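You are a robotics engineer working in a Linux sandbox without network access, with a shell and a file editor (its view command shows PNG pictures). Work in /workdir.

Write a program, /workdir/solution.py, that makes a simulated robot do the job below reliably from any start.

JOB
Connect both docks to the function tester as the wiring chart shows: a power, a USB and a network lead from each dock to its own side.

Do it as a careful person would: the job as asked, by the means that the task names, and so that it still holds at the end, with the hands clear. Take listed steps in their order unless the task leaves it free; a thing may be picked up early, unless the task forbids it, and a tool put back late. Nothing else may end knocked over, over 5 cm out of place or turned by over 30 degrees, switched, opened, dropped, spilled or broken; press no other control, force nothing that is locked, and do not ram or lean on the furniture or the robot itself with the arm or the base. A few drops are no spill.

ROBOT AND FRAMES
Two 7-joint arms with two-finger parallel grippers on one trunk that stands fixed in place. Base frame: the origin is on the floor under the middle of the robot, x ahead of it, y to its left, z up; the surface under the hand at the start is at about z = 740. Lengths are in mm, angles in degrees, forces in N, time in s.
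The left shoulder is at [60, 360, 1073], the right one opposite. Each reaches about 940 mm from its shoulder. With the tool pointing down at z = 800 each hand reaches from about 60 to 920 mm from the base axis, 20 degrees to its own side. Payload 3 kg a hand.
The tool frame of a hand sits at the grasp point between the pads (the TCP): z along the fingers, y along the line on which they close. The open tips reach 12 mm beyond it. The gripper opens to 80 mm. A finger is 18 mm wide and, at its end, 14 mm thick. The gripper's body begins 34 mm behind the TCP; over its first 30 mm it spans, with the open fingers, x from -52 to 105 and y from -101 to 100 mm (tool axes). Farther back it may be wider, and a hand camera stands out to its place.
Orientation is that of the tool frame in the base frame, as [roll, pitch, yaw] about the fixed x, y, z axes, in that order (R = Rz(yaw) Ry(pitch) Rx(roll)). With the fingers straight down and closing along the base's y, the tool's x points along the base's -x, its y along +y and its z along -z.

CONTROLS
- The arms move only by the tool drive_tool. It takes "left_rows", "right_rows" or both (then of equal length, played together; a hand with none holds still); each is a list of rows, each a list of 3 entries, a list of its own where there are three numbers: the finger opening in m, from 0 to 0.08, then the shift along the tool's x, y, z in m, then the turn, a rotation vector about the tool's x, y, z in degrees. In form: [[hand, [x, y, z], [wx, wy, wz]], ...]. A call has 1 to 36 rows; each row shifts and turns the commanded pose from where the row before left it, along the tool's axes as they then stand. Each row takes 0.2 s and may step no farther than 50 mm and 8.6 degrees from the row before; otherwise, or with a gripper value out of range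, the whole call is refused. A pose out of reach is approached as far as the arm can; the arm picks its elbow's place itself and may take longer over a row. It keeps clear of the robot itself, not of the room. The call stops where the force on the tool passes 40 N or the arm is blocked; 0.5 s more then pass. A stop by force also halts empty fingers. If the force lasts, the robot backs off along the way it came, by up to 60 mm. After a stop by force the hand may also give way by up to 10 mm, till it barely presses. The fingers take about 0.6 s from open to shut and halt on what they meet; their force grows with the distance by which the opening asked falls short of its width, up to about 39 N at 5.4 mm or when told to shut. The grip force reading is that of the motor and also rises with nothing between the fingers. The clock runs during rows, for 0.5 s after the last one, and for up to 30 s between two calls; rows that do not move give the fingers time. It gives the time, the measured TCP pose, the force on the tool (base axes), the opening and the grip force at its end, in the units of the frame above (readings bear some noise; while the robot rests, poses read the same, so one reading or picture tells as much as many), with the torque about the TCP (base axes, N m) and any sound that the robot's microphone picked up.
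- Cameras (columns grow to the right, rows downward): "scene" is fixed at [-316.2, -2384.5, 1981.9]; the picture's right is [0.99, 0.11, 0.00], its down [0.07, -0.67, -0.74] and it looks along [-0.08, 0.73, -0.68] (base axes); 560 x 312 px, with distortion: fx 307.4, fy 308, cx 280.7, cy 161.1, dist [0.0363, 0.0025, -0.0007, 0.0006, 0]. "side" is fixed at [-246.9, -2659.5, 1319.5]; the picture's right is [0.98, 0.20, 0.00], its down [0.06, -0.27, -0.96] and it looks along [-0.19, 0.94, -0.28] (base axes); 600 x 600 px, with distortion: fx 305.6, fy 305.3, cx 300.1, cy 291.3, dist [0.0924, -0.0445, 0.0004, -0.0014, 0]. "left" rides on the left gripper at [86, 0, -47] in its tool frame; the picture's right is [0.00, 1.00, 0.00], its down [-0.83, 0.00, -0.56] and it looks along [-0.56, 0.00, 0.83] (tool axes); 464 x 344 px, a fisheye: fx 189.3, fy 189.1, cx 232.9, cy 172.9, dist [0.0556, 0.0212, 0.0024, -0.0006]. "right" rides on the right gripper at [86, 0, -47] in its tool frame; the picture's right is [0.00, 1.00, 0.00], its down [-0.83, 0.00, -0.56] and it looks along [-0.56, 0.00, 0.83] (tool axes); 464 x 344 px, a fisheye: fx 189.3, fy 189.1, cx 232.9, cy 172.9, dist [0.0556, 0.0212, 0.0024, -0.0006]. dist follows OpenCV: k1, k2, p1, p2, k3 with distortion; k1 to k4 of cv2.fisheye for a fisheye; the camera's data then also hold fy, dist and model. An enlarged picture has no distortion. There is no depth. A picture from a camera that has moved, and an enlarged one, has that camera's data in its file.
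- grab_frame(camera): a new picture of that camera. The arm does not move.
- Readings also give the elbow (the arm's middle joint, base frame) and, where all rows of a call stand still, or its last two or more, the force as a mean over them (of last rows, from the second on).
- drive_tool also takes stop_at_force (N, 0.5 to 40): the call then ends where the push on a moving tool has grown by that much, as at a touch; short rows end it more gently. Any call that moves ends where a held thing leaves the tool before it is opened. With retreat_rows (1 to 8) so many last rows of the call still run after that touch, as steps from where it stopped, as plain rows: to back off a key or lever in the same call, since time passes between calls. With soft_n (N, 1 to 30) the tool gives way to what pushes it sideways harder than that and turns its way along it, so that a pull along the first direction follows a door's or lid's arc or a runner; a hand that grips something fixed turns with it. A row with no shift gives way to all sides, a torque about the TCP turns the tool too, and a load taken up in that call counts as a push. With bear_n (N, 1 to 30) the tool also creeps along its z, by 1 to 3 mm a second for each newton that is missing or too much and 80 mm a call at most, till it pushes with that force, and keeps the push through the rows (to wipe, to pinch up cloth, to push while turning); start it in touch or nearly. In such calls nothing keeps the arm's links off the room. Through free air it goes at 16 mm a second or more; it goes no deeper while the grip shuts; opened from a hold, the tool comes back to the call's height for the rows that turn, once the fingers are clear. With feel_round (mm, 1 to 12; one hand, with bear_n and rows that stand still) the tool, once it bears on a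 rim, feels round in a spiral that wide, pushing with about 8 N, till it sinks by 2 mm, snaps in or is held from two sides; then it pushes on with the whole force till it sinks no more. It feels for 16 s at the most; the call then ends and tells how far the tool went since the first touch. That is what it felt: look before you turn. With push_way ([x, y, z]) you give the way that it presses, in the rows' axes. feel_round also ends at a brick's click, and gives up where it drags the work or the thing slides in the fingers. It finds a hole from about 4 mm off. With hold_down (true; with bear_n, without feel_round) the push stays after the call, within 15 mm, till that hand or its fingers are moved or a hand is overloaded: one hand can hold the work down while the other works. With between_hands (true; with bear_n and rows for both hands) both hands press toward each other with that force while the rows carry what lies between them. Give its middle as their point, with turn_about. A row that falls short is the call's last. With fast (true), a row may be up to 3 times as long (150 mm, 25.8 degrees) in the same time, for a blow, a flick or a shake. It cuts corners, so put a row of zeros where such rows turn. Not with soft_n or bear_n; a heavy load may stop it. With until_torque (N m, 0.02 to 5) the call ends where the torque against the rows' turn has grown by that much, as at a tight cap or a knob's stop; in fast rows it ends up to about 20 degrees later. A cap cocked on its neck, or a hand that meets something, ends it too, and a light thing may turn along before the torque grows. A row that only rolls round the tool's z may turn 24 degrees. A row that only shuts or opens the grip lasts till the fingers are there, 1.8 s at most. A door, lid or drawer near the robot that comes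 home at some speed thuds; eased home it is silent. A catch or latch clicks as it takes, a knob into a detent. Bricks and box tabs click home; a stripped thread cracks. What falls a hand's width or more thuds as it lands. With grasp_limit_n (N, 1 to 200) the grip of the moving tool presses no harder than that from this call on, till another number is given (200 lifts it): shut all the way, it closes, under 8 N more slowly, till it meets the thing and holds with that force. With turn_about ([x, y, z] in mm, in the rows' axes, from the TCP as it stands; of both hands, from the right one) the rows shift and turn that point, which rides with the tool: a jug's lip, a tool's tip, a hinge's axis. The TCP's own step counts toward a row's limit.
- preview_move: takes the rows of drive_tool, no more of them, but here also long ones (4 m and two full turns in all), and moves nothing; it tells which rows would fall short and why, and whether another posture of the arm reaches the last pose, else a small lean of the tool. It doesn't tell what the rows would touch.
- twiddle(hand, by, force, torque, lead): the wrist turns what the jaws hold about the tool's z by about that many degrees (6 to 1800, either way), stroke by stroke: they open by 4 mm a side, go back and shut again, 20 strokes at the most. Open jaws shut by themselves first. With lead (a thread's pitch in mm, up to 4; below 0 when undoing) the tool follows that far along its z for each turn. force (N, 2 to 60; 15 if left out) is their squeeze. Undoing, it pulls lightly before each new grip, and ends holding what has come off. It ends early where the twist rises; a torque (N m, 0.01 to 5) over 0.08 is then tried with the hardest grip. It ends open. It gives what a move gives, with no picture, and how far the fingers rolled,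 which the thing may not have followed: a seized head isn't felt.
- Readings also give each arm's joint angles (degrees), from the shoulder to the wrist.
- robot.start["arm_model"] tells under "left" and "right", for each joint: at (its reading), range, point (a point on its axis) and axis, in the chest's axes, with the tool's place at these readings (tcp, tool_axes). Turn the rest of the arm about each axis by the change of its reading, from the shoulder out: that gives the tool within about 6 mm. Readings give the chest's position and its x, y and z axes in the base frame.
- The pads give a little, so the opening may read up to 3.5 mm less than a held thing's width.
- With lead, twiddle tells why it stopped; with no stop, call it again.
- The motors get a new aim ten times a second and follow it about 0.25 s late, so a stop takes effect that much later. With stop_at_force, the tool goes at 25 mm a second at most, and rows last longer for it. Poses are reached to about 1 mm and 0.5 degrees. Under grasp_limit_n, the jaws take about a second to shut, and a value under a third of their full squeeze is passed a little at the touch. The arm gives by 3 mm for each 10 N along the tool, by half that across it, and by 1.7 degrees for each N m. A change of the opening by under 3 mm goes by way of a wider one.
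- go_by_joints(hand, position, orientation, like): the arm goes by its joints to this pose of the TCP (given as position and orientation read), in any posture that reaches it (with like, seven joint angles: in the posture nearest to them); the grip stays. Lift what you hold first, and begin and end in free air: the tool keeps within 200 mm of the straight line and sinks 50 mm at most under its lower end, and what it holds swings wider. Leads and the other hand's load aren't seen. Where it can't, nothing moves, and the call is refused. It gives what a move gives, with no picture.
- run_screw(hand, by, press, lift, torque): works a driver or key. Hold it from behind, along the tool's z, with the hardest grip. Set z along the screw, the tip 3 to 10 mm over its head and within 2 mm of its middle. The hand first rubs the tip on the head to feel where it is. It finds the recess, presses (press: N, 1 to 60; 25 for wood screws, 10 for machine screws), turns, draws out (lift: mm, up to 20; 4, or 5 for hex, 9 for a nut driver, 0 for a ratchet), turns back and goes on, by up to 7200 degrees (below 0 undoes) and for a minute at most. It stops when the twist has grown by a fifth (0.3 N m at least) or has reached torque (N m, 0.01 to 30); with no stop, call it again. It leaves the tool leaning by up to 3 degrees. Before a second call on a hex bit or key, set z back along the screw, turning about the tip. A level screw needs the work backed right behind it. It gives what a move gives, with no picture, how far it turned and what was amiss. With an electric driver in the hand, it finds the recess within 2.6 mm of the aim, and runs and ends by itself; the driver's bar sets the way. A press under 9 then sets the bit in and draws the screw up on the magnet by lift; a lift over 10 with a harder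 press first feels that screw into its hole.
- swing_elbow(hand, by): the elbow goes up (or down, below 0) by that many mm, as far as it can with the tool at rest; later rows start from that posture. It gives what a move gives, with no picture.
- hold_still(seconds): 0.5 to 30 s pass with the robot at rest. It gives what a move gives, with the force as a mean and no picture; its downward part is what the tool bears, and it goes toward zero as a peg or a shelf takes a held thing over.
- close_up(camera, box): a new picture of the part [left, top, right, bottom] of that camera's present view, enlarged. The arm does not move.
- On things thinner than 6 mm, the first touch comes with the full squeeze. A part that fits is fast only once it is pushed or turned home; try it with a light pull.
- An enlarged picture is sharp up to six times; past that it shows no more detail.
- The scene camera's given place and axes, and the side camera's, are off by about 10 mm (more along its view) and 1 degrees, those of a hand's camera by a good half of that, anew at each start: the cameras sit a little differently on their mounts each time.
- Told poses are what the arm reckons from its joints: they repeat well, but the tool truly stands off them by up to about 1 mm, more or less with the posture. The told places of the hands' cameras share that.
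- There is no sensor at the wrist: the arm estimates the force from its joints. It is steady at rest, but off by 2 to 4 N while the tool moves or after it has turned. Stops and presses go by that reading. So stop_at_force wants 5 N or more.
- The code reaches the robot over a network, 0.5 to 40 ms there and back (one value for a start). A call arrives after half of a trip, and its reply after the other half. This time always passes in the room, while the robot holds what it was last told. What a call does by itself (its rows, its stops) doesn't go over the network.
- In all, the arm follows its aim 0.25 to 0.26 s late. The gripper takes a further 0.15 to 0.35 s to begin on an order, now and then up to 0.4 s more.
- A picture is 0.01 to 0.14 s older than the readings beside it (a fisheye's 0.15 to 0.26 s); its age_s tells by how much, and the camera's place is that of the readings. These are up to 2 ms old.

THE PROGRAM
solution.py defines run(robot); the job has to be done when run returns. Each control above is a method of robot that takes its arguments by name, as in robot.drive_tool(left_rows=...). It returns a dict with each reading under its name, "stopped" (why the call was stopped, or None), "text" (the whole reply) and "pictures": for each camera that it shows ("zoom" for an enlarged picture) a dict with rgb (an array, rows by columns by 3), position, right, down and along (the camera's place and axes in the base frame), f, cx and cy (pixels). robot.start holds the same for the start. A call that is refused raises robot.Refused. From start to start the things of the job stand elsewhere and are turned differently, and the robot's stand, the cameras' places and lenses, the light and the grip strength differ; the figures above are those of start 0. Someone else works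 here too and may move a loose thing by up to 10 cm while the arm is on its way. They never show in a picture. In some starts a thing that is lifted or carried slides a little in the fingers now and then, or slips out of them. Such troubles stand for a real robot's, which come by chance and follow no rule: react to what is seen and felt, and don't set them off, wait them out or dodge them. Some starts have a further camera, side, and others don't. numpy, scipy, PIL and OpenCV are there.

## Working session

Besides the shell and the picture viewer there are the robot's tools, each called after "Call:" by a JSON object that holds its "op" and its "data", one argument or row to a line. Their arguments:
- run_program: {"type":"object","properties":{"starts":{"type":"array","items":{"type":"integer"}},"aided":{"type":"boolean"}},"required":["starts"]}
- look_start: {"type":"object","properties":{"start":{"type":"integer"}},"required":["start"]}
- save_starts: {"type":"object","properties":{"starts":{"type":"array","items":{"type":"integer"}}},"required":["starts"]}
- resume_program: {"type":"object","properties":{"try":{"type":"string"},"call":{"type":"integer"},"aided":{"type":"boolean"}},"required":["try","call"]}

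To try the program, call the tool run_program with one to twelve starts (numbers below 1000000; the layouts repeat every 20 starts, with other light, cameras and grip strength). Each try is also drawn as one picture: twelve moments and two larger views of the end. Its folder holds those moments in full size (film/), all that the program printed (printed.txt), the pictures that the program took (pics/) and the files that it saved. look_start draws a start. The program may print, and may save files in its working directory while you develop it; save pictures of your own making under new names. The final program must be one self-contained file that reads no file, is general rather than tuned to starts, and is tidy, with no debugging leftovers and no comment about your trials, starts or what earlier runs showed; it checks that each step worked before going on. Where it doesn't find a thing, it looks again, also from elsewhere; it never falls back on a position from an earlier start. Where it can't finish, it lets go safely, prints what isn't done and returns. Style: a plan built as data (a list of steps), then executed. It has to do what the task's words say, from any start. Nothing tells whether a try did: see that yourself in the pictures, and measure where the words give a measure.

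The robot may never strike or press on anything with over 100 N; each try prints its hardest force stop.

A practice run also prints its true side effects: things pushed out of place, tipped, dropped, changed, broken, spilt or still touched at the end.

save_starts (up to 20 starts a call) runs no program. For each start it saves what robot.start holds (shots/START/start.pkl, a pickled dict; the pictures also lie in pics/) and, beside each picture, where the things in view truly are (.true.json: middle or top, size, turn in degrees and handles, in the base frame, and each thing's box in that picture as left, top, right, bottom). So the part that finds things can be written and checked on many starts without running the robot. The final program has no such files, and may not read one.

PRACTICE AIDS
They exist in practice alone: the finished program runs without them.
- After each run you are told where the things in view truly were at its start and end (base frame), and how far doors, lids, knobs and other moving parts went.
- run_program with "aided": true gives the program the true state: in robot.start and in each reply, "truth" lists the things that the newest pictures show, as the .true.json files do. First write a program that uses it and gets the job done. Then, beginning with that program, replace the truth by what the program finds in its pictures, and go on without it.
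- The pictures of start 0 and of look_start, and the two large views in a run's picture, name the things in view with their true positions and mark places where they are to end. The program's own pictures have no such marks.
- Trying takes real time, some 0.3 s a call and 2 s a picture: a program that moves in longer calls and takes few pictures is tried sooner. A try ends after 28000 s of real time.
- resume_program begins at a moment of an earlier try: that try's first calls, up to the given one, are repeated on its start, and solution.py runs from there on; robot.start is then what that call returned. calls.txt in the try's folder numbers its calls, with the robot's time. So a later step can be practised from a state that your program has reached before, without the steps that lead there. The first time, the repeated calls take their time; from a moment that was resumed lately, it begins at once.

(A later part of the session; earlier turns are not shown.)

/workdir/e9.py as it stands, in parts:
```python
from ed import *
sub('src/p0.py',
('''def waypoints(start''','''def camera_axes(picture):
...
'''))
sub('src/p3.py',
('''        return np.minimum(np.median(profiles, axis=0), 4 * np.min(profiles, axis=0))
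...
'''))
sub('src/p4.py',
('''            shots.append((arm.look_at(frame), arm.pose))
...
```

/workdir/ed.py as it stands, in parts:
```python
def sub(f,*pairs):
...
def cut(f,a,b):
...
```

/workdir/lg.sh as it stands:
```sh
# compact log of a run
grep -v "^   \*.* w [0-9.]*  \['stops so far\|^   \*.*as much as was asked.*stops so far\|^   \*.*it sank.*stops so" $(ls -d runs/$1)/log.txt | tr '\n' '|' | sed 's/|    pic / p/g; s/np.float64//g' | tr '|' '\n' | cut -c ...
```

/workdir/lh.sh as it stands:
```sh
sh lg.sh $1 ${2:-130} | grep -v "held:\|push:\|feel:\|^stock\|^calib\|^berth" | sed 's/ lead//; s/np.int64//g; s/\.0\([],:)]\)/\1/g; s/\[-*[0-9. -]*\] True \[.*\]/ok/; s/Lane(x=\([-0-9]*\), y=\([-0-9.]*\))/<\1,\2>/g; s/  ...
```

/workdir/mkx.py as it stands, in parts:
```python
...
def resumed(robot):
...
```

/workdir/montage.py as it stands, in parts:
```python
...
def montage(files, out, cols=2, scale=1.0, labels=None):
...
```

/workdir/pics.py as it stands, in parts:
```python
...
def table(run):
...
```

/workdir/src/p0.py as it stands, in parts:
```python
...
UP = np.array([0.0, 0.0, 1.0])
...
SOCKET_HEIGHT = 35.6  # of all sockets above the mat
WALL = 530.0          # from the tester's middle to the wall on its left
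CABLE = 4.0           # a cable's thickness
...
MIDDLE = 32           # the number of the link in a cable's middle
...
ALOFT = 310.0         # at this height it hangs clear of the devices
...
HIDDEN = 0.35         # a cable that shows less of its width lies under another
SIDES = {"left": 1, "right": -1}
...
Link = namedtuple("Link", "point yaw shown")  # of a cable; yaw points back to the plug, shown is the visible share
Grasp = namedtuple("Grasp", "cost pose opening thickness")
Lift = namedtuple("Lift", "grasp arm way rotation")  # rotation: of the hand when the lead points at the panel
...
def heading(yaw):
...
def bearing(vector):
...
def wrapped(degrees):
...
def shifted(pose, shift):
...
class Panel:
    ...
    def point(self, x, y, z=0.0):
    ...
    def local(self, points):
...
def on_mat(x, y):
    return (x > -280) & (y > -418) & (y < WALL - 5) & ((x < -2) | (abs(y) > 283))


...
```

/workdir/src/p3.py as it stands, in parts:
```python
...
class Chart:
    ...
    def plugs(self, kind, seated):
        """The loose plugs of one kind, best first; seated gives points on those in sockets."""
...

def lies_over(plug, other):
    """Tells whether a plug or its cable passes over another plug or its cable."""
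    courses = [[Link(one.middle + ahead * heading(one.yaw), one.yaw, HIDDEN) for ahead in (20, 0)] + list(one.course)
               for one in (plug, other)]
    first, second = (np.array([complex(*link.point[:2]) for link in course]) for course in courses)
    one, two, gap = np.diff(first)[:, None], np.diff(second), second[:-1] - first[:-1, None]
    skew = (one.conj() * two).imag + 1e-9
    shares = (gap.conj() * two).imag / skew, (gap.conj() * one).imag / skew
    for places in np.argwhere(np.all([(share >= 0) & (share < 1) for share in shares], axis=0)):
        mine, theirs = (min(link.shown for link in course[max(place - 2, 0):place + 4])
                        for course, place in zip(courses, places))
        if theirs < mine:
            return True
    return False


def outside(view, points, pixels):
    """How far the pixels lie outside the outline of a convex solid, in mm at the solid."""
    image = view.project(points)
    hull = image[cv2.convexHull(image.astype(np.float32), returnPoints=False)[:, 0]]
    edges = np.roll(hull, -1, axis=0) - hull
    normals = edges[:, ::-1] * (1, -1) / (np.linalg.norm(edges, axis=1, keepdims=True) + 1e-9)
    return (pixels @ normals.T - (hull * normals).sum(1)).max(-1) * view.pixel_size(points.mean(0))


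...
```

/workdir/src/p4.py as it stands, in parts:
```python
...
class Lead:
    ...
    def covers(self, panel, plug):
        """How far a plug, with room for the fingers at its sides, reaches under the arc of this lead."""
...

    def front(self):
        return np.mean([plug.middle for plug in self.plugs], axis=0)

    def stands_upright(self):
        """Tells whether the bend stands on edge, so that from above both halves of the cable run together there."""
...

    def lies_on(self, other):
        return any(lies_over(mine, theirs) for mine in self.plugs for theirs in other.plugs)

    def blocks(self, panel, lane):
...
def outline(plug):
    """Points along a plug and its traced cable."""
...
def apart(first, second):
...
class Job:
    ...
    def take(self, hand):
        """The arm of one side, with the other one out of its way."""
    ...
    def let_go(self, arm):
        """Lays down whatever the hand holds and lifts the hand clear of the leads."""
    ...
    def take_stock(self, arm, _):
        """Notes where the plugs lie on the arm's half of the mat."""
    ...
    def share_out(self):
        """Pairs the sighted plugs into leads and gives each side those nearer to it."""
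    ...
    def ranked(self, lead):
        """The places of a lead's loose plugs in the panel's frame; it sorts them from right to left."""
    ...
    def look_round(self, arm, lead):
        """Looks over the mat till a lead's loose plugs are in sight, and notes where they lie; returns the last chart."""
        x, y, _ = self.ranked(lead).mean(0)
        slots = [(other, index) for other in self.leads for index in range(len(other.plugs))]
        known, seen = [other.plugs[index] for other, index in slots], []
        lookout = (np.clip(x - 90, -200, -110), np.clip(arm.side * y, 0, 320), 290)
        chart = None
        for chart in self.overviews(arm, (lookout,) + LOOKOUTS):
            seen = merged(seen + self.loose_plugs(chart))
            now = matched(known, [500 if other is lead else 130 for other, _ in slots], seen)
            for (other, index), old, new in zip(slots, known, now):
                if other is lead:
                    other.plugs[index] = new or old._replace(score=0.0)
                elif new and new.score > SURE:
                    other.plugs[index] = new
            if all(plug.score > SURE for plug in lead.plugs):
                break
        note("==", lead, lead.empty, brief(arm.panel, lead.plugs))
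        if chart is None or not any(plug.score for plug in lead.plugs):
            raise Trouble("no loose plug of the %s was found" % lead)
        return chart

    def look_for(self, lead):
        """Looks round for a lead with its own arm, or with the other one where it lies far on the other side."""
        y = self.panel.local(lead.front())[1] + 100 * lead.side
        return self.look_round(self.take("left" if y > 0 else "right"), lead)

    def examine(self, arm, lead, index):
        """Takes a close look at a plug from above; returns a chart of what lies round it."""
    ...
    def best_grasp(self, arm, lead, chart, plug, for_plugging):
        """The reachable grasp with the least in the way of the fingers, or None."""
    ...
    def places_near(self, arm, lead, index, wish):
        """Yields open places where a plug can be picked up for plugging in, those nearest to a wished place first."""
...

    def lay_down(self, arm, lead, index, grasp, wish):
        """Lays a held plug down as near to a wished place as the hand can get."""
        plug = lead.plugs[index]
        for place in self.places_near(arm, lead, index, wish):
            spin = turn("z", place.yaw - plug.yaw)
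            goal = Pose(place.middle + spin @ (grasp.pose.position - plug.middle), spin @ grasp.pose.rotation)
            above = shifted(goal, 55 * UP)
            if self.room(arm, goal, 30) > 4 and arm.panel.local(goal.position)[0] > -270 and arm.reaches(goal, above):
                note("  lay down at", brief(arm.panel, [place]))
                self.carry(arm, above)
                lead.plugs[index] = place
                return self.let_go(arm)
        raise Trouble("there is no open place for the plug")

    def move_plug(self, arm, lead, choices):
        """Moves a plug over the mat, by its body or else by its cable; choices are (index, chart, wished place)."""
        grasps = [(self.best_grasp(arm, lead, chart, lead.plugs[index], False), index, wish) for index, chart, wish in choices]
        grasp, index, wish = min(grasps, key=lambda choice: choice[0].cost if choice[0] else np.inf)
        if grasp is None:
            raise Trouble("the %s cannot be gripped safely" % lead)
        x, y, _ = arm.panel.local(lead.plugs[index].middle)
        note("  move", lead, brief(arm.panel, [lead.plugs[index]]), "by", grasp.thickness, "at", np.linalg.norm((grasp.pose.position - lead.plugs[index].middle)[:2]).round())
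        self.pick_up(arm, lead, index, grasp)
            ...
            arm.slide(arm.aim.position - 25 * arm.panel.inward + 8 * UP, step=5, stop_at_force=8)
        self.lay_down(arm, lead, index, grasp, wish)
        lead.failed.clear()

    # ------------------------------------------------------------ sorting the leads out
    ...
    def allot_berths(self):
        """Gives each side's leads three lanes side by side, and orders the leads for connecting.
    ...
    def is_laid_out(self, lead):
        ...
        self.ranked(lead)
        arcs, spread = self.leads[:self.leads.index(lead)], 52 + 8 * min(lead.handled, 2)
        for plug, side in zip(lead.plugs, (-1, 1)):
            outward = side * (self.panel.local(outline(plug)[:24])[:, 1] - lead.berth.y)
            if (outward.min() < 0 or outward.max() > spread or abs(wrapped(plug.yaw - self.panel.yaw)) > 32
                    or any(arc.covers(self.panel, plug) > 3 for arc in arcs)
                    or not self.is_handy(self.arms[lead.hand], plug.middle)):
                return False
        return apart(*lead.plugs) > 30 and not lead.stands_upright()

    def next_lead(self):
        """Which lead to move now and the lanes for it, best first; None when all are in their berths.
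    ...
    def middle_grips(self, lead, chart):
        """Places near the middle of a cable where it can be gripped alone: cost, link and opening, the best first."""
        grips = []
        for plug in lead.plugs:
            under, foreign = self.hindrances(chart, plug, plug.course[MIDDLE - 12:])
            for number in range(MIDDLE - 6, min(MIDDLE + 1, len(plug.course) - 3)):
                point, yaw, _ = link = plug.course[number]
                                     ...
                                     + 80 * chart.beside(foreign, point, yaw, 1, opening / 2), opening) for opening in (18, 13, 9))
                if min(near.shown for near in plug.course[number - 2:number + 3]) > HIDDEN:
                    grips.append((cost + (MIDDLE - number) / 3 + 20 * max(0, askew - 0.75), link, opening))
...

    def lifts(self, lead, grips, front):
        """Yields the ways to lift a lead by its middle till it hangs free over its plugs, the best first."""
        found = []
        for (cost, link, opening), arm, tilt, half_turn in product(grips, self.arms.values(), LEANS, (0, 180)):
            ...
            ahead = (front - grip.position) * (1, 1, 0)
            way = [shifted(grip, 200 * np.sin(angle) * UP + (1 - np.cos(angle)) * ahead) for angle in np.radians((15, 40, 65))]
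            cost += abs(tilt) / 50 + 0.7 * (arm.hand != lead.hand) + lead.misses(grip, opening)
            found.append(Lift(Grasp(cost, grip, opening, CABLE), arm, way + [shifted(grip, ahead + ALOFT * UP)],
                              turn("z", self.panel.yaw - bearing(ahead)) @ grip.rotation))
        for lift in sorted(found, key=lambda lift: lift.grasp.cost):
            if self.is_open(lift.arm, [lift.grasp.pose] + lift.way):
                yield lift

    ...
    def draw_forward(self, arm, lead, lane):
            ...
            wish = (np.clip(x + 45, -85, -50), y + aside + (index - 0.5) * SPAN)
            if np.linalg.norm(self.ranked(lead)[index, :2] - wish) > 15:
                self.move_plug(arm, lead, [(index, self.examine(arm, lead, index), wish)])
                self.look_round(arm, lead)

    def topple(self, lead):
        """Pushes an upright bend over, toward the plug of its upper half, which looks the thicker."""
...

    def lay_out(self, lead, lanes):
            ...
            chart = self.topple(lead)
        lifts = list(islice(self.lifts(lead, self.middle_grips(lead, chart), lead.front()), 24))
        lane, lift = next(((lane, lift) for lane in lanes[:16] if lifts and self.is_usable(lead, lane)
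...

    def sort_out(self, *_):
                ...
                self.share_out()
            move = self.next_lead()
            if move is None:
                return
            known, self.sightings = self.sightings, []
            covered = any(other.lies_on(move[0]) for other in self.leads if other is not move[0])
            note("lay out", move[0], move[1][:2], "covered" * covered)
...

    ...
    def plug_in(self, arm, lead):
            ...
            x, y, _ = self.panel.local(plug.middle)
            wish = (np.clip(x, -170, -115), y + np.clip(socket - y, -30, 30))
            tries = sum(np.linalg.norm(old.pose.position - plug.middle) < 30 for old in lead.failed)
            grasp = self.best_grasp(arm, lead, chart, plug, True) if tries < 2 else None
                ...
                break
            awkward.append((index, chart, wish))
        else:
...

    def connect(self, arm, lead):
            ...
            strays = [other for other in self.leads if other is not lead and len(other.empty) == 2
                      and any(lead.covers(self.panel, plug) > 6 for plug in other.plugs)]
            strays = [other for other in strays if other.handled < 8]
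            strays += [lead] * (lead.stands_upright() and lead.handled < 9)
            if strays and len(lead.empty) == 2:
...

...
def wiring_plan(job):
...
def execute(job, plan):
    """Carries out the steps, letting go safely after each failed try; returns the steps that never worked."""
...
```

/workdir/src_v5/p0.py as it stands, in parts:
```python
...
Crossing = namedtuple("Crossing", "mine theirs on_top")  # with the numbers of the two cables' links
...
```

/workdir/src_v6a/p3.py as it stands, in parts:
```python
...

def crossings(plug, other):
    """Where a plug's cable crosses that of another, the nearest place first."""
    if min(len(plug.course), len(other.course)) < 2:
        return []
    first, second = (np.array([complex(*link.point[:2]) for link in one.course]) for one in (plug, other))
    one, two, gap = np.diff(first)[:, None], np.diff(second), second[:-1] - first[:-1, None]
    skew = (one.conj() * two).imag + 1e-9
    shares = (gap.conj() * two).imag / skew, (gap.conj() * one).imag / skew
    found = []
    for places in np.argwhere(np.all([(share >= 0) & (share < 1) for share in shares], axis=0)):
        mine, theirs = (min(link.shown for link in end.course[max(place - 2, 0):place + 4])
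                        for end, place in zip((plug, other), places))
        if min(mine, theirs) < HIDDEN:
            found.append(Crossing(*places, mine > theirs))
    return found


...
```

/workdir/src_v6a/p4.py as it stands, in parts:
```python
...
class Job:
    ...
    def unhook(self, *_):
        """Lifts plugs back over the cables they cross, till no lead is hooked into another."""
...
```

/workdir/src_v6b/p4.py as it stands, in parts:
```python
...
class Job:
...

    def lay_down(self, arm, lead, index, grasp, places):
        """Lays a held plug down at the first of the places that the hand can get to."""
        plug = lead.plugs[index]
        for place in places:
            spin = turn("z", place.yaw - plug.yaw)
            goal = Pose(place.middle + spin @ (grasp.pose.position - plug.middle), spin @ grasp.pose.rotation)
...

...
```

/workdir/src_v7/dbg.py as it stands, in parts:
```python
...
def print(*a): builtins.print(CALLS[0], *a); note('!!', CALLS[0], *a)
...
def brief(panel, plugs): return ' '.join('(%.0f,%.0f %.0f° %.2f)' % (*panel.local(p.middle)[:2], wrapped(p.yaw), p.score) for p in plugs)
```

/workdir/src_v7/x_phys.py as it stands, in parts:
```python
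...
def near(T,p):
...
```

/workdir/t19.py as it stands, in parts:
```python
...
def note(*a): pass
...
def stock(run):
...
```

```bash
cd /workdir && cp -r src src_v8 && cat > /tmp/e.py <<'E'
from ed import *
sub('src/p0.py',
('Grasp = namedtuple(', 'Crossing = namedtuple("Crossing", "links spot on_top plug other")  # of the cables of two plugs, so many links along\nGrasp = namedtuple('),
('WALL = 530.0 ', 'EDGE = -280.0         # from the panel to the bench\'s front edge\nWALL = 530.0 '),
('return (x > -280) &', 'return (x > EDGE) &'))
old=cut('src/p3.py','def lies_over','def outside')
sub('src/p3.py',(old,'''def crossings(plug, other):
    """Yields the places where a plug or its cable crosses another plug or its cable."""
    courses = [[Link(one.middle + ahead * heading(one.yaw), one.yaw, HIDDEN) for ahead in (20, 0)] + list(one.course)
               for one in (plug, other)]
    first, second = (np.array([complex(*link.point[:2]) for link in course]) for course in courses)
    one, two, gap = np.diff(first)[:, None], np.diff(second), second[:-1] - first[:-1, None]
    skew = (one.conj() * two).imag + 1e-9
    shares = (gap.conj() * two).imag / skew, (gap.conj() * one).imag / skew
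    for places in np.argwhere(np.all([(share >= 0) & (share < 1) for share in shares], axis=0)):
        mine, theirs = (min(link.shown for link in course[max(place - 2, 0):place + 4])
                        for course, place in zip(courses, places))
        yield Crossing(tuple(places - 2), courses[0][places[0]].point, theirs < mine, plug, other)


'''))
sub('src/p4.py',
('''    def front(self):
        return np.mean([plug.middle for plug in self.plugs], axis=0)
''','''    def is_seen(self):
        return all(plug.score for plug in self.plugs)

    def front(self):
        return np.average([plug.middle for plug in self.plugs], 0, [0.01 + (plug.score > 0) for plug in self.plugs])
'''),
('''    def lies_on(self, other):
        return any(lies_over(mine, theirs) for mine in self.plugs for theirs in other.plugs)
''','''    def crossings(self, other):
        return [crossing for pair in product(self.plugs, other.plugs) for crossing in crossings(*pair)]

    def lies_on(self, other):
        return any(crossing.on_top for crossing in self.crossings(other))

    def hitch(self, other):
        """The one crossing that keeps this lead from lying wholly under another, if a plug can be put back over it."""
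        found = [crossing for crossing in self.crossings(other) if max(crossing.links) < MIDDLE]
        over = [crossing for crossing in found if crossing.on_top]
        if len(over) != 1 or not other.lies_on(self):
            return None
        links, spot, _, plug, theirs = over[0]
        turns = [wrapped(bearing(one.middle - spot) - bearing(plug.middle - spot)) for one in [theirs] + self.plugs]
        passes_mate = turns[0] * sum(turns[1:]) > 0
        return None if passes_mate or any(one.plug is plug and one.links < links for one in found) else over[0]
'''),
('other.plugs[index] = new or old._replace(score=0.0)','other.plugs[index] = new or old._replace(score=0.0, course=())'),
('''    def lay_down(self, arm, lead, index, grasp, wish):
        """Lays a held plug down as near to a wished place as the hand can get."""
        plug = lead.plugs[index]
        for place in self.places_near(arm, lead, index, wish):
''','''    def lay_down(self, arm, lead, index, grasp, places):
        """Lays a held plug down at the first of the places that the hand can get to."""
        plug = lead.plugs[index]
        for place in places:
'''),
('arm.panel.local(goal.position)[0] > -270','arm.panel.local(goal.position)[0] > EDGE + 10'),
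('''choices are (index, chart, wished place)."""
        grasps = [(self.best_grasp(arm, lead, chart, lead.plugs[index], False), index, wish) for index, chart, wish in choices]
        grasp, index, wish = min(''','''choices are (index, chart, places)."""
        grasps = [(self.best_grasp(arm, lead, chart, lead.plugs[index], False), index, places)
                  for index, chart, places in choices]
        grasp, index, places = min('''),
('''        self.lay_down(arm, lead, index, grasp, wish)
        lead.failed.clear()
''','''        self.lay_down(arm, lead, index, grasp, places)
        lead.failed.clear()
'''),
('''        arcs, spread = self.leads[:self.leads.index(lead)], 52 + 8 * min(lead.handled, 2)
''','''        arcs, slack = self.leads[:self.leads.index(lead)], min(lead.handled, 2)
'''),
('outward.max() > spread or','outward.max() > 52 + 8 * slack or'),
('arc.covers(self.panel, plug) > 3 for arc in arcs)','arc.covers(self.panel, plug) > 3 + 3 * slack for arc in arcs)'),
('lead.covers(self.panel, plug) > 6 for plug','lead.covers(self.panel, plug) > 9 for plug'),
('return apart(*lead.plugs) > 30 and not lead.stands_upright()','return apart(*lead.plugs) > 30 and lead.is_seen() and not lead.stands_upright()'),
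('''        grips = []
        for plug in lead.plugs:
            under,''','''        alike = [outline(plug) for other in self.leads if other.kind is lead.kind and other is not lead for plug in other.plugs]
        grips = []
        for plug in lead.plugs:
            under,'''),
('''                if min(near.shown for''','''                cost += 4 * any(np.linalg.norm(points - point, axis=1).min() < 16 for points in alike)
                if min(near.shown for'''),
('''    def lifts(self, lead, grips, front):
        """Yields the ways to lift a lead by its middle till it hangs free over its plugs, the best first."""
''','''    def lifts(self, lead, grips, front, overhanging=False):
        """Yields the ways to lift a lead by its middle till it hangs free over its plugs, the best first.

        Where a plug may hang over the bench's edge, the hand first goes out beyond it, or that plug would catch there.
        """
'''),
('''for angle in np.radians((15, 40, 65))]
''','''for angle in np.radians((15, 40, 65))]
            if overhanging and self.panel.local(link.point)[0] < EDGE + 70:
                out = (EDGE - 35 - self.panel.local(link.point)[0]) * self.panel.inward
                way = [shifted(grip, out + height * UP) for height in (50, 150, ALOFT)]
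'''),
('''            if np.linalg.norm(self.ranked(lead)[index, :2] - wish) > 15:
                self.move_plug(arm, lead, [(index, self.examine(arm, lead, index), wish)])
''','''            if np.linalg.norm(self.ranked(lead)[index, :2] - wish) > 15 and lead.plugs[index].score:
                chart = self.examine(arm, lead, index)
                self.move_plug(arm, lead, [(index, chart, self.places_near(arm, lead, index, wish))])
'''),
('''    def topple(self, lead):''','''    def unhook(self, lead, hitch):
        """Parts two leads that are twisted round each other: it puts a plug back over the other cable."""
        lead.handled += 1
        own, theirs = (plug.middle - hitch.spot for plug in (hitch.plug, hitch.other))
        beyond = np.degrees(23 / max(min(np.linalg.norm(own), np.linalg.norm(theirs)), 30))
        yaw = bearing(theirs) + beyond * np.sign(wrapped(bearing(theirs) - bearing(own)))
        places = [hitch.plug._replace(middle=hitch.spot + share * np.linalg.norm(own) * heading(yaw), yaw=yaw)
                  for share in (0.97, 0.88, 0.78)]
        arm, index = self.arm_for(lead), int(lead.plugs[1] is hitch.plug)
        note("unhook", lead, hitch.links, brief(self.panel, [hitch.plug, hitch.other] + places))
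        self.move_plug(arm, lead, [(index, self.examine(arm, lead, index), places)])

    def topple(self, lead):'''),
('''    def look_for(self, lead):
        """Looks round for a lead with its own arm, or with the other one where it lies far on the other side."""
        y = self.panel.local(lead.front())[1] + 100 * lead.side
        return self.look_round(self.take("left" if y > 0 else "right"), lead)
''','''    def arm_for(self, lead):
        """A lead's own arm, or the other one where it lies far on the other side."""
        return self.take("left" if self.panel.local(lead.front())[1] + 100 * lead.side > 0 else "right")

    def look_for(self, lead):
        return self.look_round(self.arm_for(lead), lead)
'''),
('self.middle_grips(lead, chart), lead.front()), 24))','self.middle_grips(lead, chart), lead.front(), not lead.is_seen()), 24))'),
('''            move = self.next_lead()
            if move is None:
                return
            known, self.sightings = self.sightings, []
''','''            hitches = [(lead, lead.hitch(other)) for lead, other in permutations(self.leads, 2) if lead.handled < 2]
            hitches = [(lead, hitch) for lead, hitch in hitches if hitch]
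            move = self.next_lead()
            known, self.sightings = self.sightings, []
            if hitches:
                self.unhook(*hitches[0])
                continue
            if move is None:
                return
'''),
('''            wish = (np.clip(x, -170, -115), y + np.clip(socket - y, -30, 30))
''','''            places = self.places_near(arm, lead, index, (np.clip(x, -170, -115), y + np.clip(socket - y, -30, 30)))
'''),
('awkward.append((index, chart, wish))','awkward.append((index, chart, places))'),
('''                self.lay_down(arm, lead, index, grasp, wish)
            raise''','''                self.lay_down(arm, lead, index, grasp, places)
            raise'''),
('strays += [lead] * (lead.stands_upright() and lead.handled < 9)','strays += [lead] * ((lead.stands_upright() or not lead.is_seen()) and lead.handled < 9)'),
)
E
python3 /tmp/e.py 2>&1 || PYTHONPATH=. python3 /tmp/e.py; sh build.sh; cat > t33.py <<'E'
from t19 import *
from multiprocessing import Pool
def go(run):
    job,charts=stock(run); out=run
    for a,b in permutations(job.leads,2):
        cs=a.crossings(b)
        if cs and str(a)<str(b): out+='\n   %s / %s %s'%(a,b,[(int(c.plug is a.plugs[1]),int(c.other is b.plugs[1]),*map(int,c.links),'+' if c.on_top else '-') for c in cs if max(c.links)<MIDDLE])
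        h=a.hitch(b)
        if h: out+='\n   HITCH %s %s %s'%(a,h.links,brief(job.panel,[h.plug,h.other]))
    return out
if __name__=='__main__':
    with Pool(2) as pool:
        for o in pool.imap(go,sys.argv[1:]): print(o,flush=True)
E
python3 t33.py 033_start61 027_start21 033_start66 032_start46 033_start72 027_start32 033_start74 032_start54 027_start34 032_start56 027_start36 033_start64 033_start77
```

```text
033_start61
   left USB lead / left network lead [(0, 0, 11, 10, '-'), (0, 1, 24, 19, '-'), (0, 1, 30, 25, '+'), (1, 0, 20, 25, '+')]
027_start21
   left USB lead / left network lead [(0, 0, 10, 10, '-'), (0, 1, 24, 19, '-'), (0, 1, 30, 24, '+'), (1, 0, 20, 25, '+')]
033_start66
   right network lead / right power lead [(0, 0, 5, 7, '+'), (0, 1, 17, 12, '-'), (1, 0, 9, 20, '+'), (1, 1, 21, 25, '+')]
   left power lead / right USB lead [(1, 1, 30, 13, '+')]
032_start46
   right network lead / right power lead [(0, 0, 5, 7, '+'), (0, 1, 17, 12, '-'), (1, 0, 9, 20, '+'), (1, 1, 21, 25, '+')]
   left power lead / right USB lead [(1, 1, 30, 12, '+')]
033_start72
   HITCH right power lead (np.int64(12), np.int64(17)) (-99,-188 12° 1.40) (-71,-220 -12° 1.38)
   right network lead / right power lead [(0, 1, 21, 13, '+'), (1, 1, 17, 12, '-')]
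027_start32
   HITCH right power lead (np.int64(12), np.int64(18)) (-99,-189 12° 1.40) (-70,-220 -12° 1.39)
   right network lead / right power lead [(0, 1, 21, 13, '+'), (1, 1, 18, 12, '-')]
033_start74
   HITCH right USB lead (np.int64(17), np.int64(21)) (-79,-20 -18° 1.39) (-58,37 12° 1.40)
   left power lead / right USB lead [(0, 0, 21, 17, '-'), (0, 0, 28, 24, '+')]
032_start54
   HITCH right USB lead (np.int64(17), np.int64(21)) (-78,-21 -18° 1.37) (-58,36 12° 1.40)
   left power lead / right USB lead [(0, 0, 21, 17, '-'), (0, 0, 28, 24, '+')]
027_start34
   HITCH right USB lead (np.int64(17), np.int64(21)) (-79,-21 -18° 1.39) (-59,36 12° 1.40)
   left power lead / right USB lead [(0, 0, 21, 17, '-'), (0, 0, 28, 24, '+')]
032_start56
   left power lead / right USB lead [(0, 0, 30, 27, '-'), (1, 0, 18, 15, '+')]
   HITCH left power lead (np.int64(18), np.int64(15)) (-50,53 12° 1.40) (-73,-17 -24° 1.39)
027_start36
   left power lead / right USB lead [(0, 0, 18, 15, '+'), (1, 0, 30, 27, '-')]
   HITCH left power lead (np.int64(18), np.int64(15)) (-48,50 12° 1.40) (-72,-19 -24° 1.40)
033_start64
   right network lead / right power lead [(1, 0, 16, 25, '-'), (1, 1, -1, 10, '-')]
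   left network lead / left power lead [(0, 0, 7, 26, '+')]
033_start77
   right USB lead / right power lead [(0, 1, 11, 8, '-'), (1, 1, 24, 25, '-')]
   left USB lead / left network lead [(0, 0, 16, 18, '-')]
```

Call:
{"op": "run_program", "data": {
  "starts": [94,92,96,114]
}}

```text
start 94: the program ran to its end; ended at 1449 s after 951 calls; force stops 0; side effects: none; picture: runs/034_start94/film.png
truly, at the start (base frame, mm): power lead middle [371.0, 56.0, 744.0]; power plug middle [469.0, 97.0, 746.0], turned -81.0 degrees; power plug middle [470.0, 46.0, 746.0], turned -79.0 degrees; usb lead middle [278.0, 232.0, 742.0]; usb plug middle [358.0, 297.0, 744.0], turned -66.0 degrees; usb plug middle [379.0, 250.0, 744.0], turned -66.0 degrees; network lead middle [288.0, 148.0, 743.0]; network plug middle [389.0, 176.0, 747.0], turned -89.0 degrees; network plug middle [390.0, 124.0, 747.0], turned -89.0 degrees; power lead middle [373.0, -149.0, 743.0]; power plug middle [472.0, -121.0, 746.0], turned -89.0 degrees; power plug middle [473.0, -173.0, 746.0], turned -89.0 degrees; usb lead middle [346.0, -7.0, 743.0]; usb plug middle [449.0, -10.0, 745.0], turned -105.0 degrees; usb plug middle [434.0, -60.0, 744.0], turned -106.0 degrees; network lead middle [482.0, -281.0, 743.0]
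truly, at the end (base frame, mm): power lead middle [419.0, 155.0, 761.0]; power plug middle [516.0, 194.0, 776.0], turned -90.0 degrees; power plug middle [516.0, 114.0, 776.0], turned -91.0 degrees; usb lead middle [424.0, 155.0, 759.0]; usb plug middle [516.0, 230.0, 776.0], turned -90.0 degrees; usb plug middle [516.0, 78.0, 776.0], turned -90.0 degrees; network lead middle [437.0, 155.0, 760.0]; network plug middle [519.0, 266.0, 776.0], turned -89.0 degrees; network plug middle [519.0, 42.0, 776.0], turned -90.0 degrees; power lead middle [419.0, -133.0, 758.0]; power plug middle [516.0, -94.0, 775.0], turned -90.0 degrees; power plug middle [516.0, -174.0, 776.0], turned -90.0 degrees; usb lead middle [423.0, -134.0, 764.0]; usb plug middle [516.0, -58.0, 777.0], turned -89.0 degrees; usb plug middle [516.0, -210.0, 776.0], turned -91.0 degrees; network lead middle [436.0, -134.0, 765.0]
951 All six leads are plugged in.

start 92: the program ran to its end; ended at 1494 s after 960 calls; force stops 0; side effects: none; picture: runs/034_start92/film.png
truly, at the start (base frame, mm): power lead middle [502.0, 99.0, 743.0]; power plug middle [608.0, 104.0, 746.0], turned -111.0 degrees; power plug middle [589.0, 55.0, 746.0], turned -111.0 degrees; usb lead middle [530.0, 325.0, 742.0]; usb plug middle [631.0, 304.0, 744.0], turned -117.0 degrees; usb plug middle [608.0, 257.0, 744.0], turned -117.0 degrees; network lead middle [431.0, 156.0, 743.0]; network plug middle [531.0, 189.0, 747.0], turned -86.0 degrees; network plug middle [534.0, 137.0, 747.0], turned -86.0 degrees; power lead middle [479.0, -172.0, 745.0]; power plug middle [573.0, -127.0, 746.0], turned -77.0 degrees; power plug middle [581.0, -178.0, 746.0], turned -78.0 degrees; usb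 lead middle [531.0, 0.0, 742.0]; usb plug middle [633.0, 7.0, 744.0], turned -101.0 degrees; usb plug middle [623.0, -44.0, 744.0], turned -101.0 degrees; network lead middle [513.0, -207.0, 759.0]
truly, at the end (base frame, mm): power lead middle [570.0, 141.0, 760.0]; power plug middle [666.0, 194.0, 776.0], turned -90.0 degrees; power plug middle [666.0, 114.0, 776.0], turned -90.0 degrees; usb lead middle [574.0, 154.0, 759.0]; usb plug middle [666.0, 230.0, 775.0], turned -90.0 degrees; usb plug middle [666.0, 78.0, 776.0], turned -90.0 degrees; network lead middle [588.0, 155.0, 759.0]; network plug middle [669.0, 266.0, 776.0], turned -90.0 degrees; network plug middle [669.0, 42.0, 776.0], turned -90.0 degrees; power lead middle [570.0, -137.0, 756.0]; power plug middle [666.0, -94.0, 775.0], turned -90.0 degrees; power plug middle [666.0, -174.0, 776.0], turned -90.0 degrees; usb lead middle [573.0, -134.0, 762.0]; usb plug middle [666.0, -58.0, 776.0], turned -90.0 degrees; usb plug middle [666.0, -209.0, 776.0], turned -90.0 degrees; network lead middle [586.0, -135.0, 763.0]
960 All six leads are plugged in.

start 96: the program ran to its end; ended at 1400 s after 928 calls; force stops 0; side effects: none; picture: runs/034_start96/film.png
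truly, at the start (base frame, mm): power lead middle [524.0, 63.0, 744.0]; power plug middle [613.0, 111.0, 746.0], turned -76.0 degrees; power plug middle [628.0, 61.0, 746.0], turned -79.0 degrees; usb lead middle [609.0, 340.0, 742.0]; usb plug middle [705.0, 379.0, 744.0], turned -83.0 degrees; usb plug middle [711.0, 328.0, 744.0], turned -83.0 degrees; network lead middle [509.0, 159.0, 743.0]; network plug middle [599.0, 212.0, 747.0], turned -74.0 degrees; network plug middle [614.0, 162.0, 747.0], turned -74.0 degrees; power lead middle [537.0, -121.0, 743.0]; power plug middle [640.0, -116.0, 746.0], turned -102.0 degrees; power plug middle [630.0, -167.0, 746.0], turned -102.0 degrees; usb lead middle [503.0, 10.0, 743.0]; usb plug middle [604.0, -8.0, 744.0], turned -115.0 degrees; usb plug middle [582.0, -55.0, 744.0], turned -115.0 degrees; network lead middle [430.0, -226.0, 743.0]
truly, at the end (base frame, mm): power lead middle [569.0, 154.0, 761.0]; power plug middle [666.0, 194.0, 776.0], turned -90.0 degrees; power plug middle [666.0, 114.0, 776.0], turned -90.0 degrees; usb lead middle [574.0, 154.0, 759.0]; usb plug middle [666.0, 230.0, 776.0], turned -90.0 degrees; usb plug middle [666.0, 78.0, 776.0], turned -90.0 degrees; network lead middle [588.0, 154.0, 759.0]; network plug middle [669.0, 266.0, 776.0], turned -90.0 degrees; network plug middle [669.0, 42.0, 776.0], turned -90.0 degrees; power lead middle [569.0, -133.0, 758.0]; power plug middle [666.0, -94.0, 776.0], turned -90.0 degrees; power plug middle [666.0, -174.0, 776.0], turned -90.0 degrees; usb lead middle [573.0, -134.0, 764.0]; usb plug middle [666.0, -58.0, 776.0], turned -90.0 degrees; usb plug middle [666.0, -210.0, 776.0], turned -90.0 degrees; network lead middle [586.0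, -134.0, 765.0]
928 All six leads are plugged in.

start 114: the program ran to its end; ended at 1557 s after 1019 calls; force stops 0; side effects: none; picture: runs/034_start114/film.png
truly, at the start (base frame, mm): power lead middle [371.0, 56.0, 744.0]; power plug middle [469.0, 97.0, 746.0], turned -81.0 degrees; power plug middle [470.0, 46.0, 746.0], turned -80.0 degrees; usb lead middle [278.0, 232.0, 742.0]; usb plug middle [358.0, 297.0, 744.0], turned -66.0 degrees; usb plug middle [379.0, 249.0, 744.0], turned -66.0 degrees; network lead middle [288.0, 148.0, 743.0]; network plug middle [389.0, 176.0, 747.0], turned -89.0 degrees; network plug middle [390.0, 124.0, 747.0], turned -89.0 degrees; power lead middle [373.0, -149.0, 743.0]; power plug middle [472.0, -121.0, 746.0], turned -89.0 degrees; power plug middle [473.0, -173.0, 746.0], turned -89.0 degrees; usb lead middle [346.0, -7.0, 743.0]; usb plug middle [449.0, -10.0, 745.0], turned -105.0 degrees; usb plug middle [434.0, -60.0, 744.0], turned -106.0 degrees; network lead middle [481.0, -281.0, 743.0]
truly, at the end (base frame, mm): power lead middle [419.0, 154.0, 760.0]; power plug middle [516.0, 194.0, 776.0], turned -90.0 degrees; power plug middle [516.0, 114.0, 776.0], turned -90.0 degrees; usb lead middle [424.0, 155.0, 759.0]; usb plug middle [516.0, 230.0, 776.0], turned -90.0 degrees; usb plug middle [516.0, 78.0, 776.0], turned -90.0 degrees; network lead middle [438.0, 155.0, 759.0]; network plug middle [519.0, 266.0, 776.0], turned -91.0 degrees; network plug middle [519.0, 42.0, 776.0], turned -90.0 degrees; power lead middle [419.0, -133.0, 759.0]; power plug middle [516.0, -94.0, 776.0], turned -90.0 degrees; power plug middle [516.0, -174.0, 776.0], turned -90.0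 degrees; usb lead middle [423.0, -134.0, 764.0]; usb plug middle [516.0, -58.0, 776.0], turned -90.0 degrees; usb plug middle [516.0, -210.0, 776.0], turned -90.0 degrees; network lead middle [436.0, -135.0, 765.0]
1019 All six leads are plugged in.
```

```bash
cd /workdir; for n in 94 92 96 114; do echo "--- $n"; sh lh.sh 034_start$n 400 | cut -c1-210 | grep -v '^== .*plug (\|^inspect\|^    pic' | grep -v '^lay out.*[0-9]$' | head -22; done
```

```text
--- 94
unhook r.USB ((18), (21)) (-79,-23 -18°) (-58,35 12°) (-85,53 23°) (-95,49 23°) (-105,44 23°) p138 move r.USB (-79,-20 -15° 0.89) by 17.0 at 4.0 G cost 0.0 open 29 yaw -15 z 1.1 width 16.0 L (-85,53 23°) p159 p
== l.USB (-149,240 24°) (-173,286 24°) p193 move l.USB (-172,287 24°) by 17.0 at 4.0 G cost 0.6 open 29 yaw 24 z 0.5 width 16.0 L (-71,342 0°) p214
== l.USB (-136,235 -42°) (-65,341 0°) p217 move l.USB (-139,237 -42° 0.89) by 17.0 at 4.0 G cost 0.0 open 29 yaw -42 z 0.5 width 16.0 L (-86,284 0° 0.89) p238
== l.USB (-82,283 0°) (-64,340 -6°)
== r.net (23,-367 -30°) (50,-323 -30°) lift r.at [ -97. -246.] to <0,-335> G cost 0.9 open 18 yaw 32 z -0.5 width 2.7 p264 p283
== r.net (-4,-358 6°) (4,-313 0°)
== r.net (-4,-358 6°) (4,-313 0°) lift r.at [-163. -342.] to <-75,-254> G cost 0.6 open 18 yaw 84 z 0.8 width 1.5 p304 p323
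== r.net (-72,-270 6°) (-69,-223 6°)
== l.pow (-60,35 12°) (-61,87 12°) lift r.at [-220.   52.] to <-100,225> G cost 1.8 open 18 yaw 56 z -0.5 width 1.9 p359 p385
== l.pow (-111,205 12°) (-102,262 12°)
== r.USB (-93,-71 -18°) (-84,53 18°) lift r.at [-247.    3.] to <-155,-54> G cost 0.0 open 18 yaw 88 z 0.1 width 2.7 p412 p432
== r.USB (-152,-83 0°) (-158,-22 0°)
== l.pow (-111,205 12°) (-101,262 12°) lift r.at [-265.  220.] to <-155,54> G cost 0.7 open 18 yaw 74 z 0.2 width 2.7 p466 p492
== l.pow (-165,24 6°) (-155,93 6°) p502
!! 951 All sixs are plugged in.
--- 92
unhook r.pow ((12), (17)) (-99,-188 12°) (-71,-220 -12°) (-106,-238 -23°) (-113,-235 -23°) (-121,-231 -23°) p120 move r.pow (-99,-188 12°) by 12.0 at 4.0 G cost 0.7 open 16 yaw 12 z 3.0 width 11.0 L (-106,-238 
== l.USB (-68,245 -24°) (-44,291 -24°) lift l.at [-210.  339.] to <-100,294> G cost 0.0 open 18 yaw -104 z -0.2 width 2.8 p191 p210
== l.USB (-93,263 0°) (-96,322 0°)
== r.USB (-54,-55 -12°) (-45,-4 -12°) lift r.at [-211.    2.] to <-155,-54> G cost 0.0 open 18 yaw -98 z -0.2 width 2.8 p239 p262
== r.USB (-154,-88 0°) (-158,-22 0°)
== l.pow (-90,45 -24°) (-70,94 -18°) lift l.at [-242.   95.] to <-155,54> G cost 0.2 open 18 yaw 69 z 0.2 width 2.8 p291 p311
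== l.pow (-165,20 -6°) (-154,96 -6°)
== l.pow (-165,20 -6°) (-154,96 -6°) p317 move l.pow (-165,20 -7°) by 12.0 at 4.0 G cost 0.0 open 24 yaw -7 z 1.1 width 11.0 L (-85,23 0°) p335
== l.pow (-84,23 6°) (-150,100 18°) p338 move l.pow (-151,100 18°) by 4.0 at 33.0 G cost 2.2 open 16 yaw 21 z 0.1 width 2.3 L (-85,81 0°) p356
== l.pow (-84,23 6°) (-85,82 0°)
== l.pow (-83,23 6°) (-84,82 0°) lift l.at [-243.   30.] to <-155,54> G cost 0.0 open 18 yaw -90 z 0.3 width 2.9 p376 p396
== l.pow (-160,22 -6°) (-161,100 -6°)
== r.net (-73,-262 -18°) (-69,-215 -12°)
  topple r.0 0 [-0.26 -0.96 -0.  ] [np.float32(1.1040348), np.float32(1.159174)] p420
== r.net (-77,-276 -12°) (-72,-230 -12°) lift r.at [-236. -236.] to <-50,-335> G cost 0.7 open 18 yaw -70 z 0.5 width 2.3 p436 p455
== r.net (-52,-375 -12°) (-53,-315 -12°)
== r.pow (-105,-239 -18°) (-106,-138 12°) lift r.at [-269. -186.] to <-100,-154> G cost 0.0 open 18 yaw -86 z -0.2 width 2.8 p479 p498
== r.pow (-98,-189 0°) (-102,-117 0°)
== r.net (-51,-376 -12°) (-53,-315 -12°) lift r.at [-215. -326.] to <-100,-254> G cost 0.0 open 18 yaw -74 z -0.3 width 2.8 p518 p537
== r.net (-93,-281 0°) (-104,-238 -12°) p540
!! 960 All sixs are plugged in.
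--- 96
unhook l.pow ((18), (15)) (-51,52 12°) (-74,-18 -24°) (-77,-45 -40°) (-85,-38 -40°) (-93,-31 -40°) p129 move l.pow (-52,51 11°) by 12.0 at 4.0 G cost 0.8 open 28 yaw -1 z 0.7 width 11.2 L (-94,-32 -40°) p150 p1
== r.pow (-50,-177 -12°) (-40,-127 -12°) lift r.at [-206. -115.] to <-100,-154> G cost 0.0 open 18 yaw -102 z 0.6 width 2.7 p203 p223
== r.pow (-98,-186 0°) (-104,-115 0°)
== l.net (-66,152 18°) (-81,202 18°) lift l.at [-232.  128.] to <-100,154> G cost 0.0 open 18 yaw -69 z -0.7 width 2.7 p250 p269
== l.net (-100,124 0°) (-105,192 0°)
== l.USB (37,318 6°) (30,369 6°) lift l.at [-135.  315.] to <-100,294> G cost 0.0 open 18 yaw -66 z 0.1 width 3.1 p289 p310
== l.USB (-97,259 -6°) (-100,322 0°)
== r.USB (-95,-65 -24°) (-74,-18 -24°) p325 move r.USB (-97,-65 -25°) by 4.0 at 33.0 G cost 2.2 open 16 yaw -25 z -0.0 width 2.4 L (-50,-71 -0°) p343
== r.USB (-48,-71 0°) (-73,-21 -18°) p346 move r.USB (-73,-20 -17°) by 4.0 at 110.0 G cost 4.8 open 16 yaw 25 z 0.8 width 2.7 L (-50,3 -0°) p366
== r.USB (-48,-72 -6°) (-46,-13 6°)
== r.USB (-48,-69 0°) (-47,-12 6°) lift r.at [-211.  -45.] to <-50,-335> G cost 0.0 open 18 yaw -88 z 0.7 width 3.1 p388 p408
== r.USB (-50,-366 0°) (-52,-302 0°)
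== l.pow (-90,-35 -30°) (-67,99 12°) lift l.at [-234.   57.] to <-155,54> G cost 0.0 open 18 yaw -101 z 0.2 width 3.1 p437 p457
== l.pow (-158,18 0°) (-160,90 0°)
== r.USB (-50,-365 0°) (-52,-302 0°) lift r.at [-213. -335.] to <-155,-54> G cost 0.0 open 18 yaw -87 z -0.0 width 3.1 p488 p510
== r.USB (-153,-85 0°) (-158,-22 0°) p513
!! 928 All sixs are plugged in.
--- 114
unhook r.USB ((17), (21)) (-78,-23 -18°) (-58,34 12°) (-85,51 24°) (-94,47 24°) (-104,43 24°) p130 move r.USB (-79,-21 -15°) by 17.0 at 4.0 G cost 0.0 open 29 yaw -15 z 1.0 width 16.0 L (-85,51 24°) p151 p155 p
== l.USB (-149,239 24°) (-171,287 24°) p185 move l.USB (-172,287 24°) by 17.0 at 4.0 G cost 0.6 open 29 yaw 24 z 0.3 width 16.0 L (-71,343 0°) p206
== l.USB (-137,235 -42°) (-69,342 0°) p209 move l.USB (-139,238 -41° 0.88) by 17.0 at 4.0 G cost 0.0 open 29 yaw -41 z 0.8 width 16.0 L (-87,285 0° 0.88) p231
== l.USB (-84,285 0°) (-69,344 0°)
== r.net (22,-367 -30°) (50,-323 -30°) lift r.at [ -93. -243.] to <-75,-254> G cost 1.6 open 18 yaw 18 z 0.2 width 2.0 p257 p275
== r.net (-95,-246 18°) (-72,-223 6°)
== r.net (-96,-246 18°) (-74,-224 6°) lift r.at [-241. -265.] to <-75,-254> G cost 0.6 open 18 yaw 80 z 0.4 width 2.5 p294 p313
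== r.net (-82,-254 12°) (-65,-224 6°)
== r.net (-83,-255 12°) (-65,-223 12°) lift r.at [-236. -255.] to <-75,-254> G cost 0.6 open 18 yaw 80 z 0.9 width 1.8 p332 p351
== r.net (-91,-250 18°) (-71,-226 -6°)
== r.net (-89,-250 12°) (-69,-227 -6°) lift r.at [-240. -246.] to <-75,-254> G cost 0.6 open 18 yaw 80 z 0.3 width 2.5 p370 p390
== r.net (-88,-270 6°) (-70,-218 0°)
== l.pow (-59,36 12°) (-60,86 6°) lift r.at [-223.   43.] to <-100,225> G cost 1.3 open 18 yaw 78 z 2.7 width 2.5 p427 p453
== l.pow (-109,194 6°) (-98,261 6°)
== r.USB (-93,-71 -18°) (-85,52 18°) lift r.at [-248.    2.] to <-155,-54> G cost 0.0 open 18 yaw 87 z -0.1 width 2.8 p480 p500
== r.USB (-155,-88 0°) (-156,-22 0°)
== l.pow (-109,195 6°) (-98,261 6°) lift r.at [-262.  226.] to <-155,54> G cost 0.7 open 18 yaw 78 z 0.3 width 2.8 p534 p560
== l.pow (-162,23 6°) (-156,94 6°) p570
!! 1019 All sixs are plugged in.
```

```bash
cd /workdir && python3 - <<'E'
from pics import *
ims=[];labs=[]
for run,calls in (('034_start94',(159,359,385)),('034_start92',(120,141,146,420)),('034_start96',(150,343,366)),('034_start114',(257,275,294,313,351,390))):
    T=table(run)
    for c in calls:
        k=min(T,key=lambda t:abs(t-c)); im=cv2.imread(T[k]); ims.append(cv2.resize(im,None,fx=360/max(im.shape[:2]),fy=360/max(im.shape[:2]),interpolation=cv2.INTER_AREA)); labs.append(run[9:]+':'+str(k))
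montage(ims,'v/a.png',4,1,labs)
E
```

```text
(no output)
```

View /workdir/v/a.png

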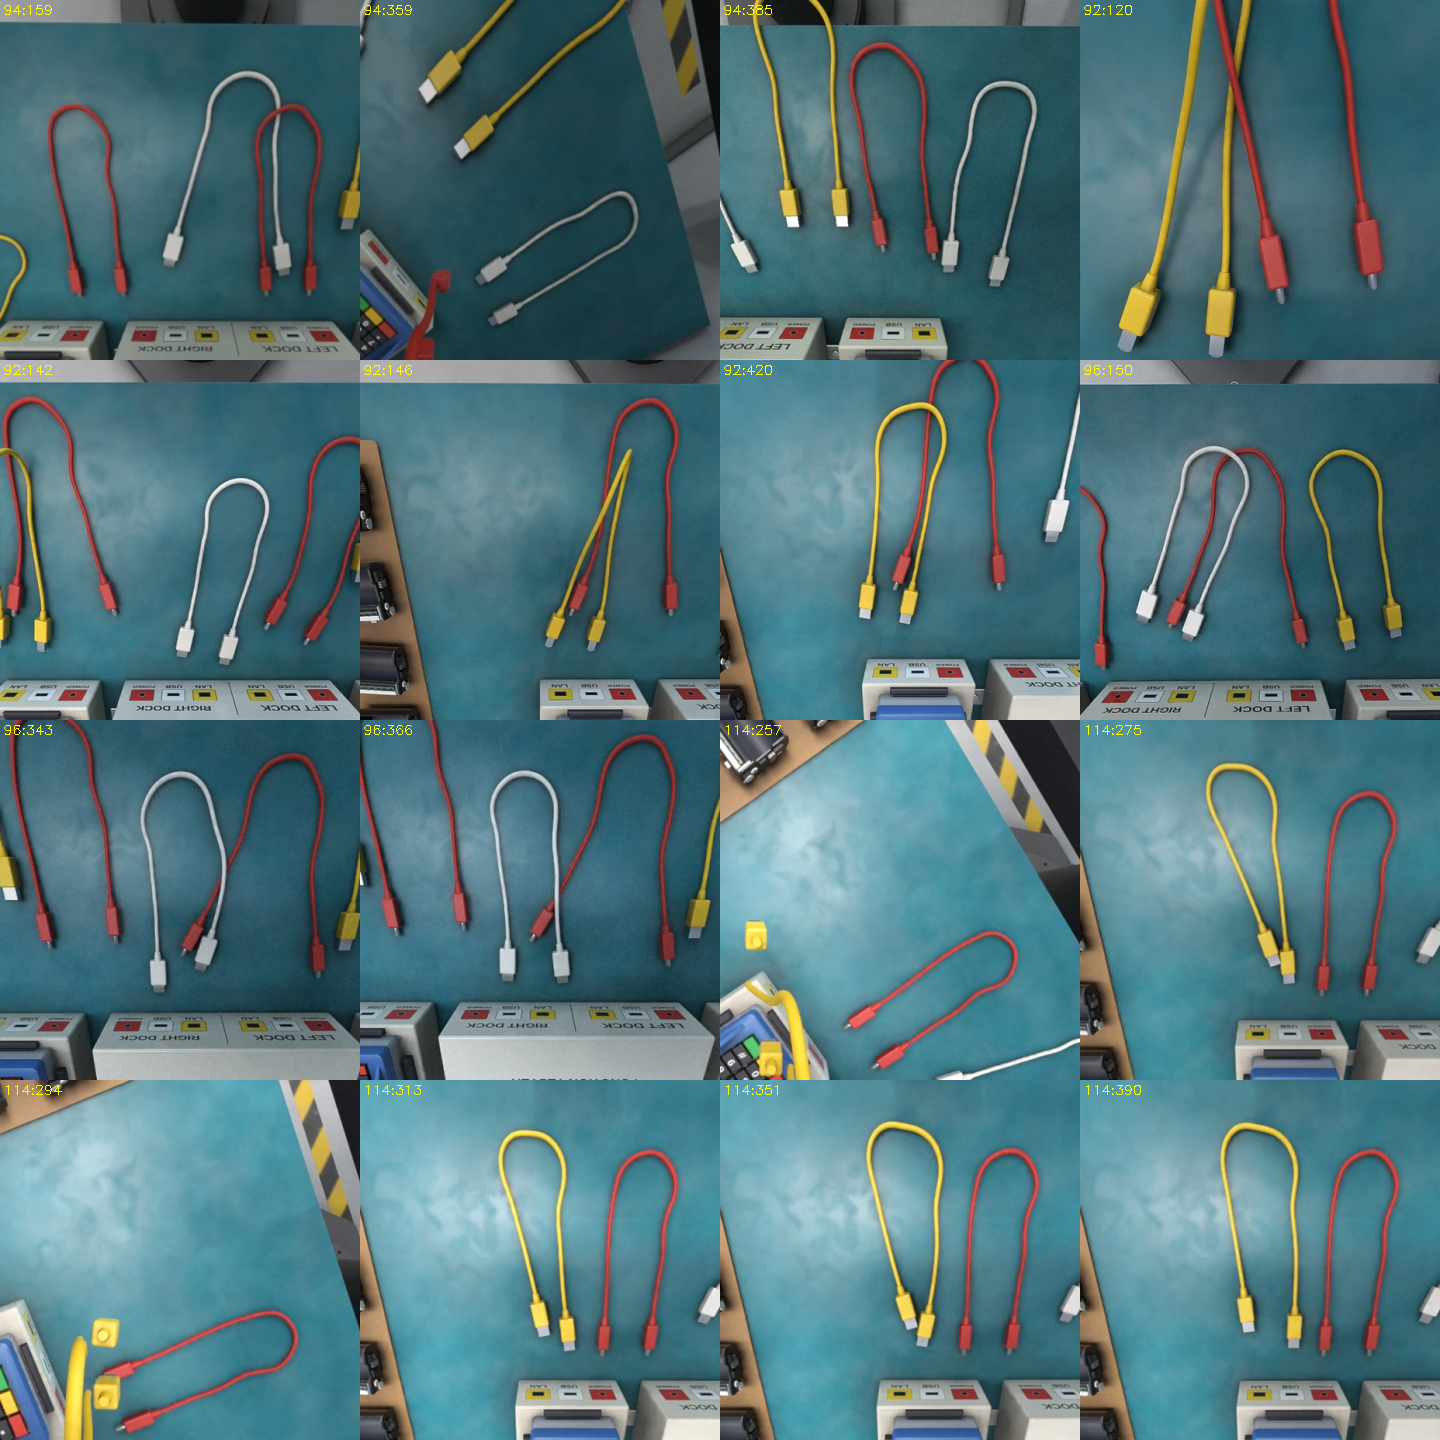

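```bash
cd /workdir && cat > src/x_hang.py <<'E'
def run(robot):
    job = resumed(robot)
    job.let_go(job.active)
    for hand in SIDES: job.take_stock(job.take(hand), None)
    job.share_out(); job.allot_berths()
    execute(job, wiring_plan(job)[:1])
E
python3 mkx.py 033_start74 src/x_hang.py; sed -n '862,866p' runs/033_start74/calls.txt
```

```text
862 1409.2 s go_by_joints
863 1410.4 s go_by_joints
864 1411.4 s hold_still
865 1411.4 s close_up
866 1415.0 s go_by_joints
```

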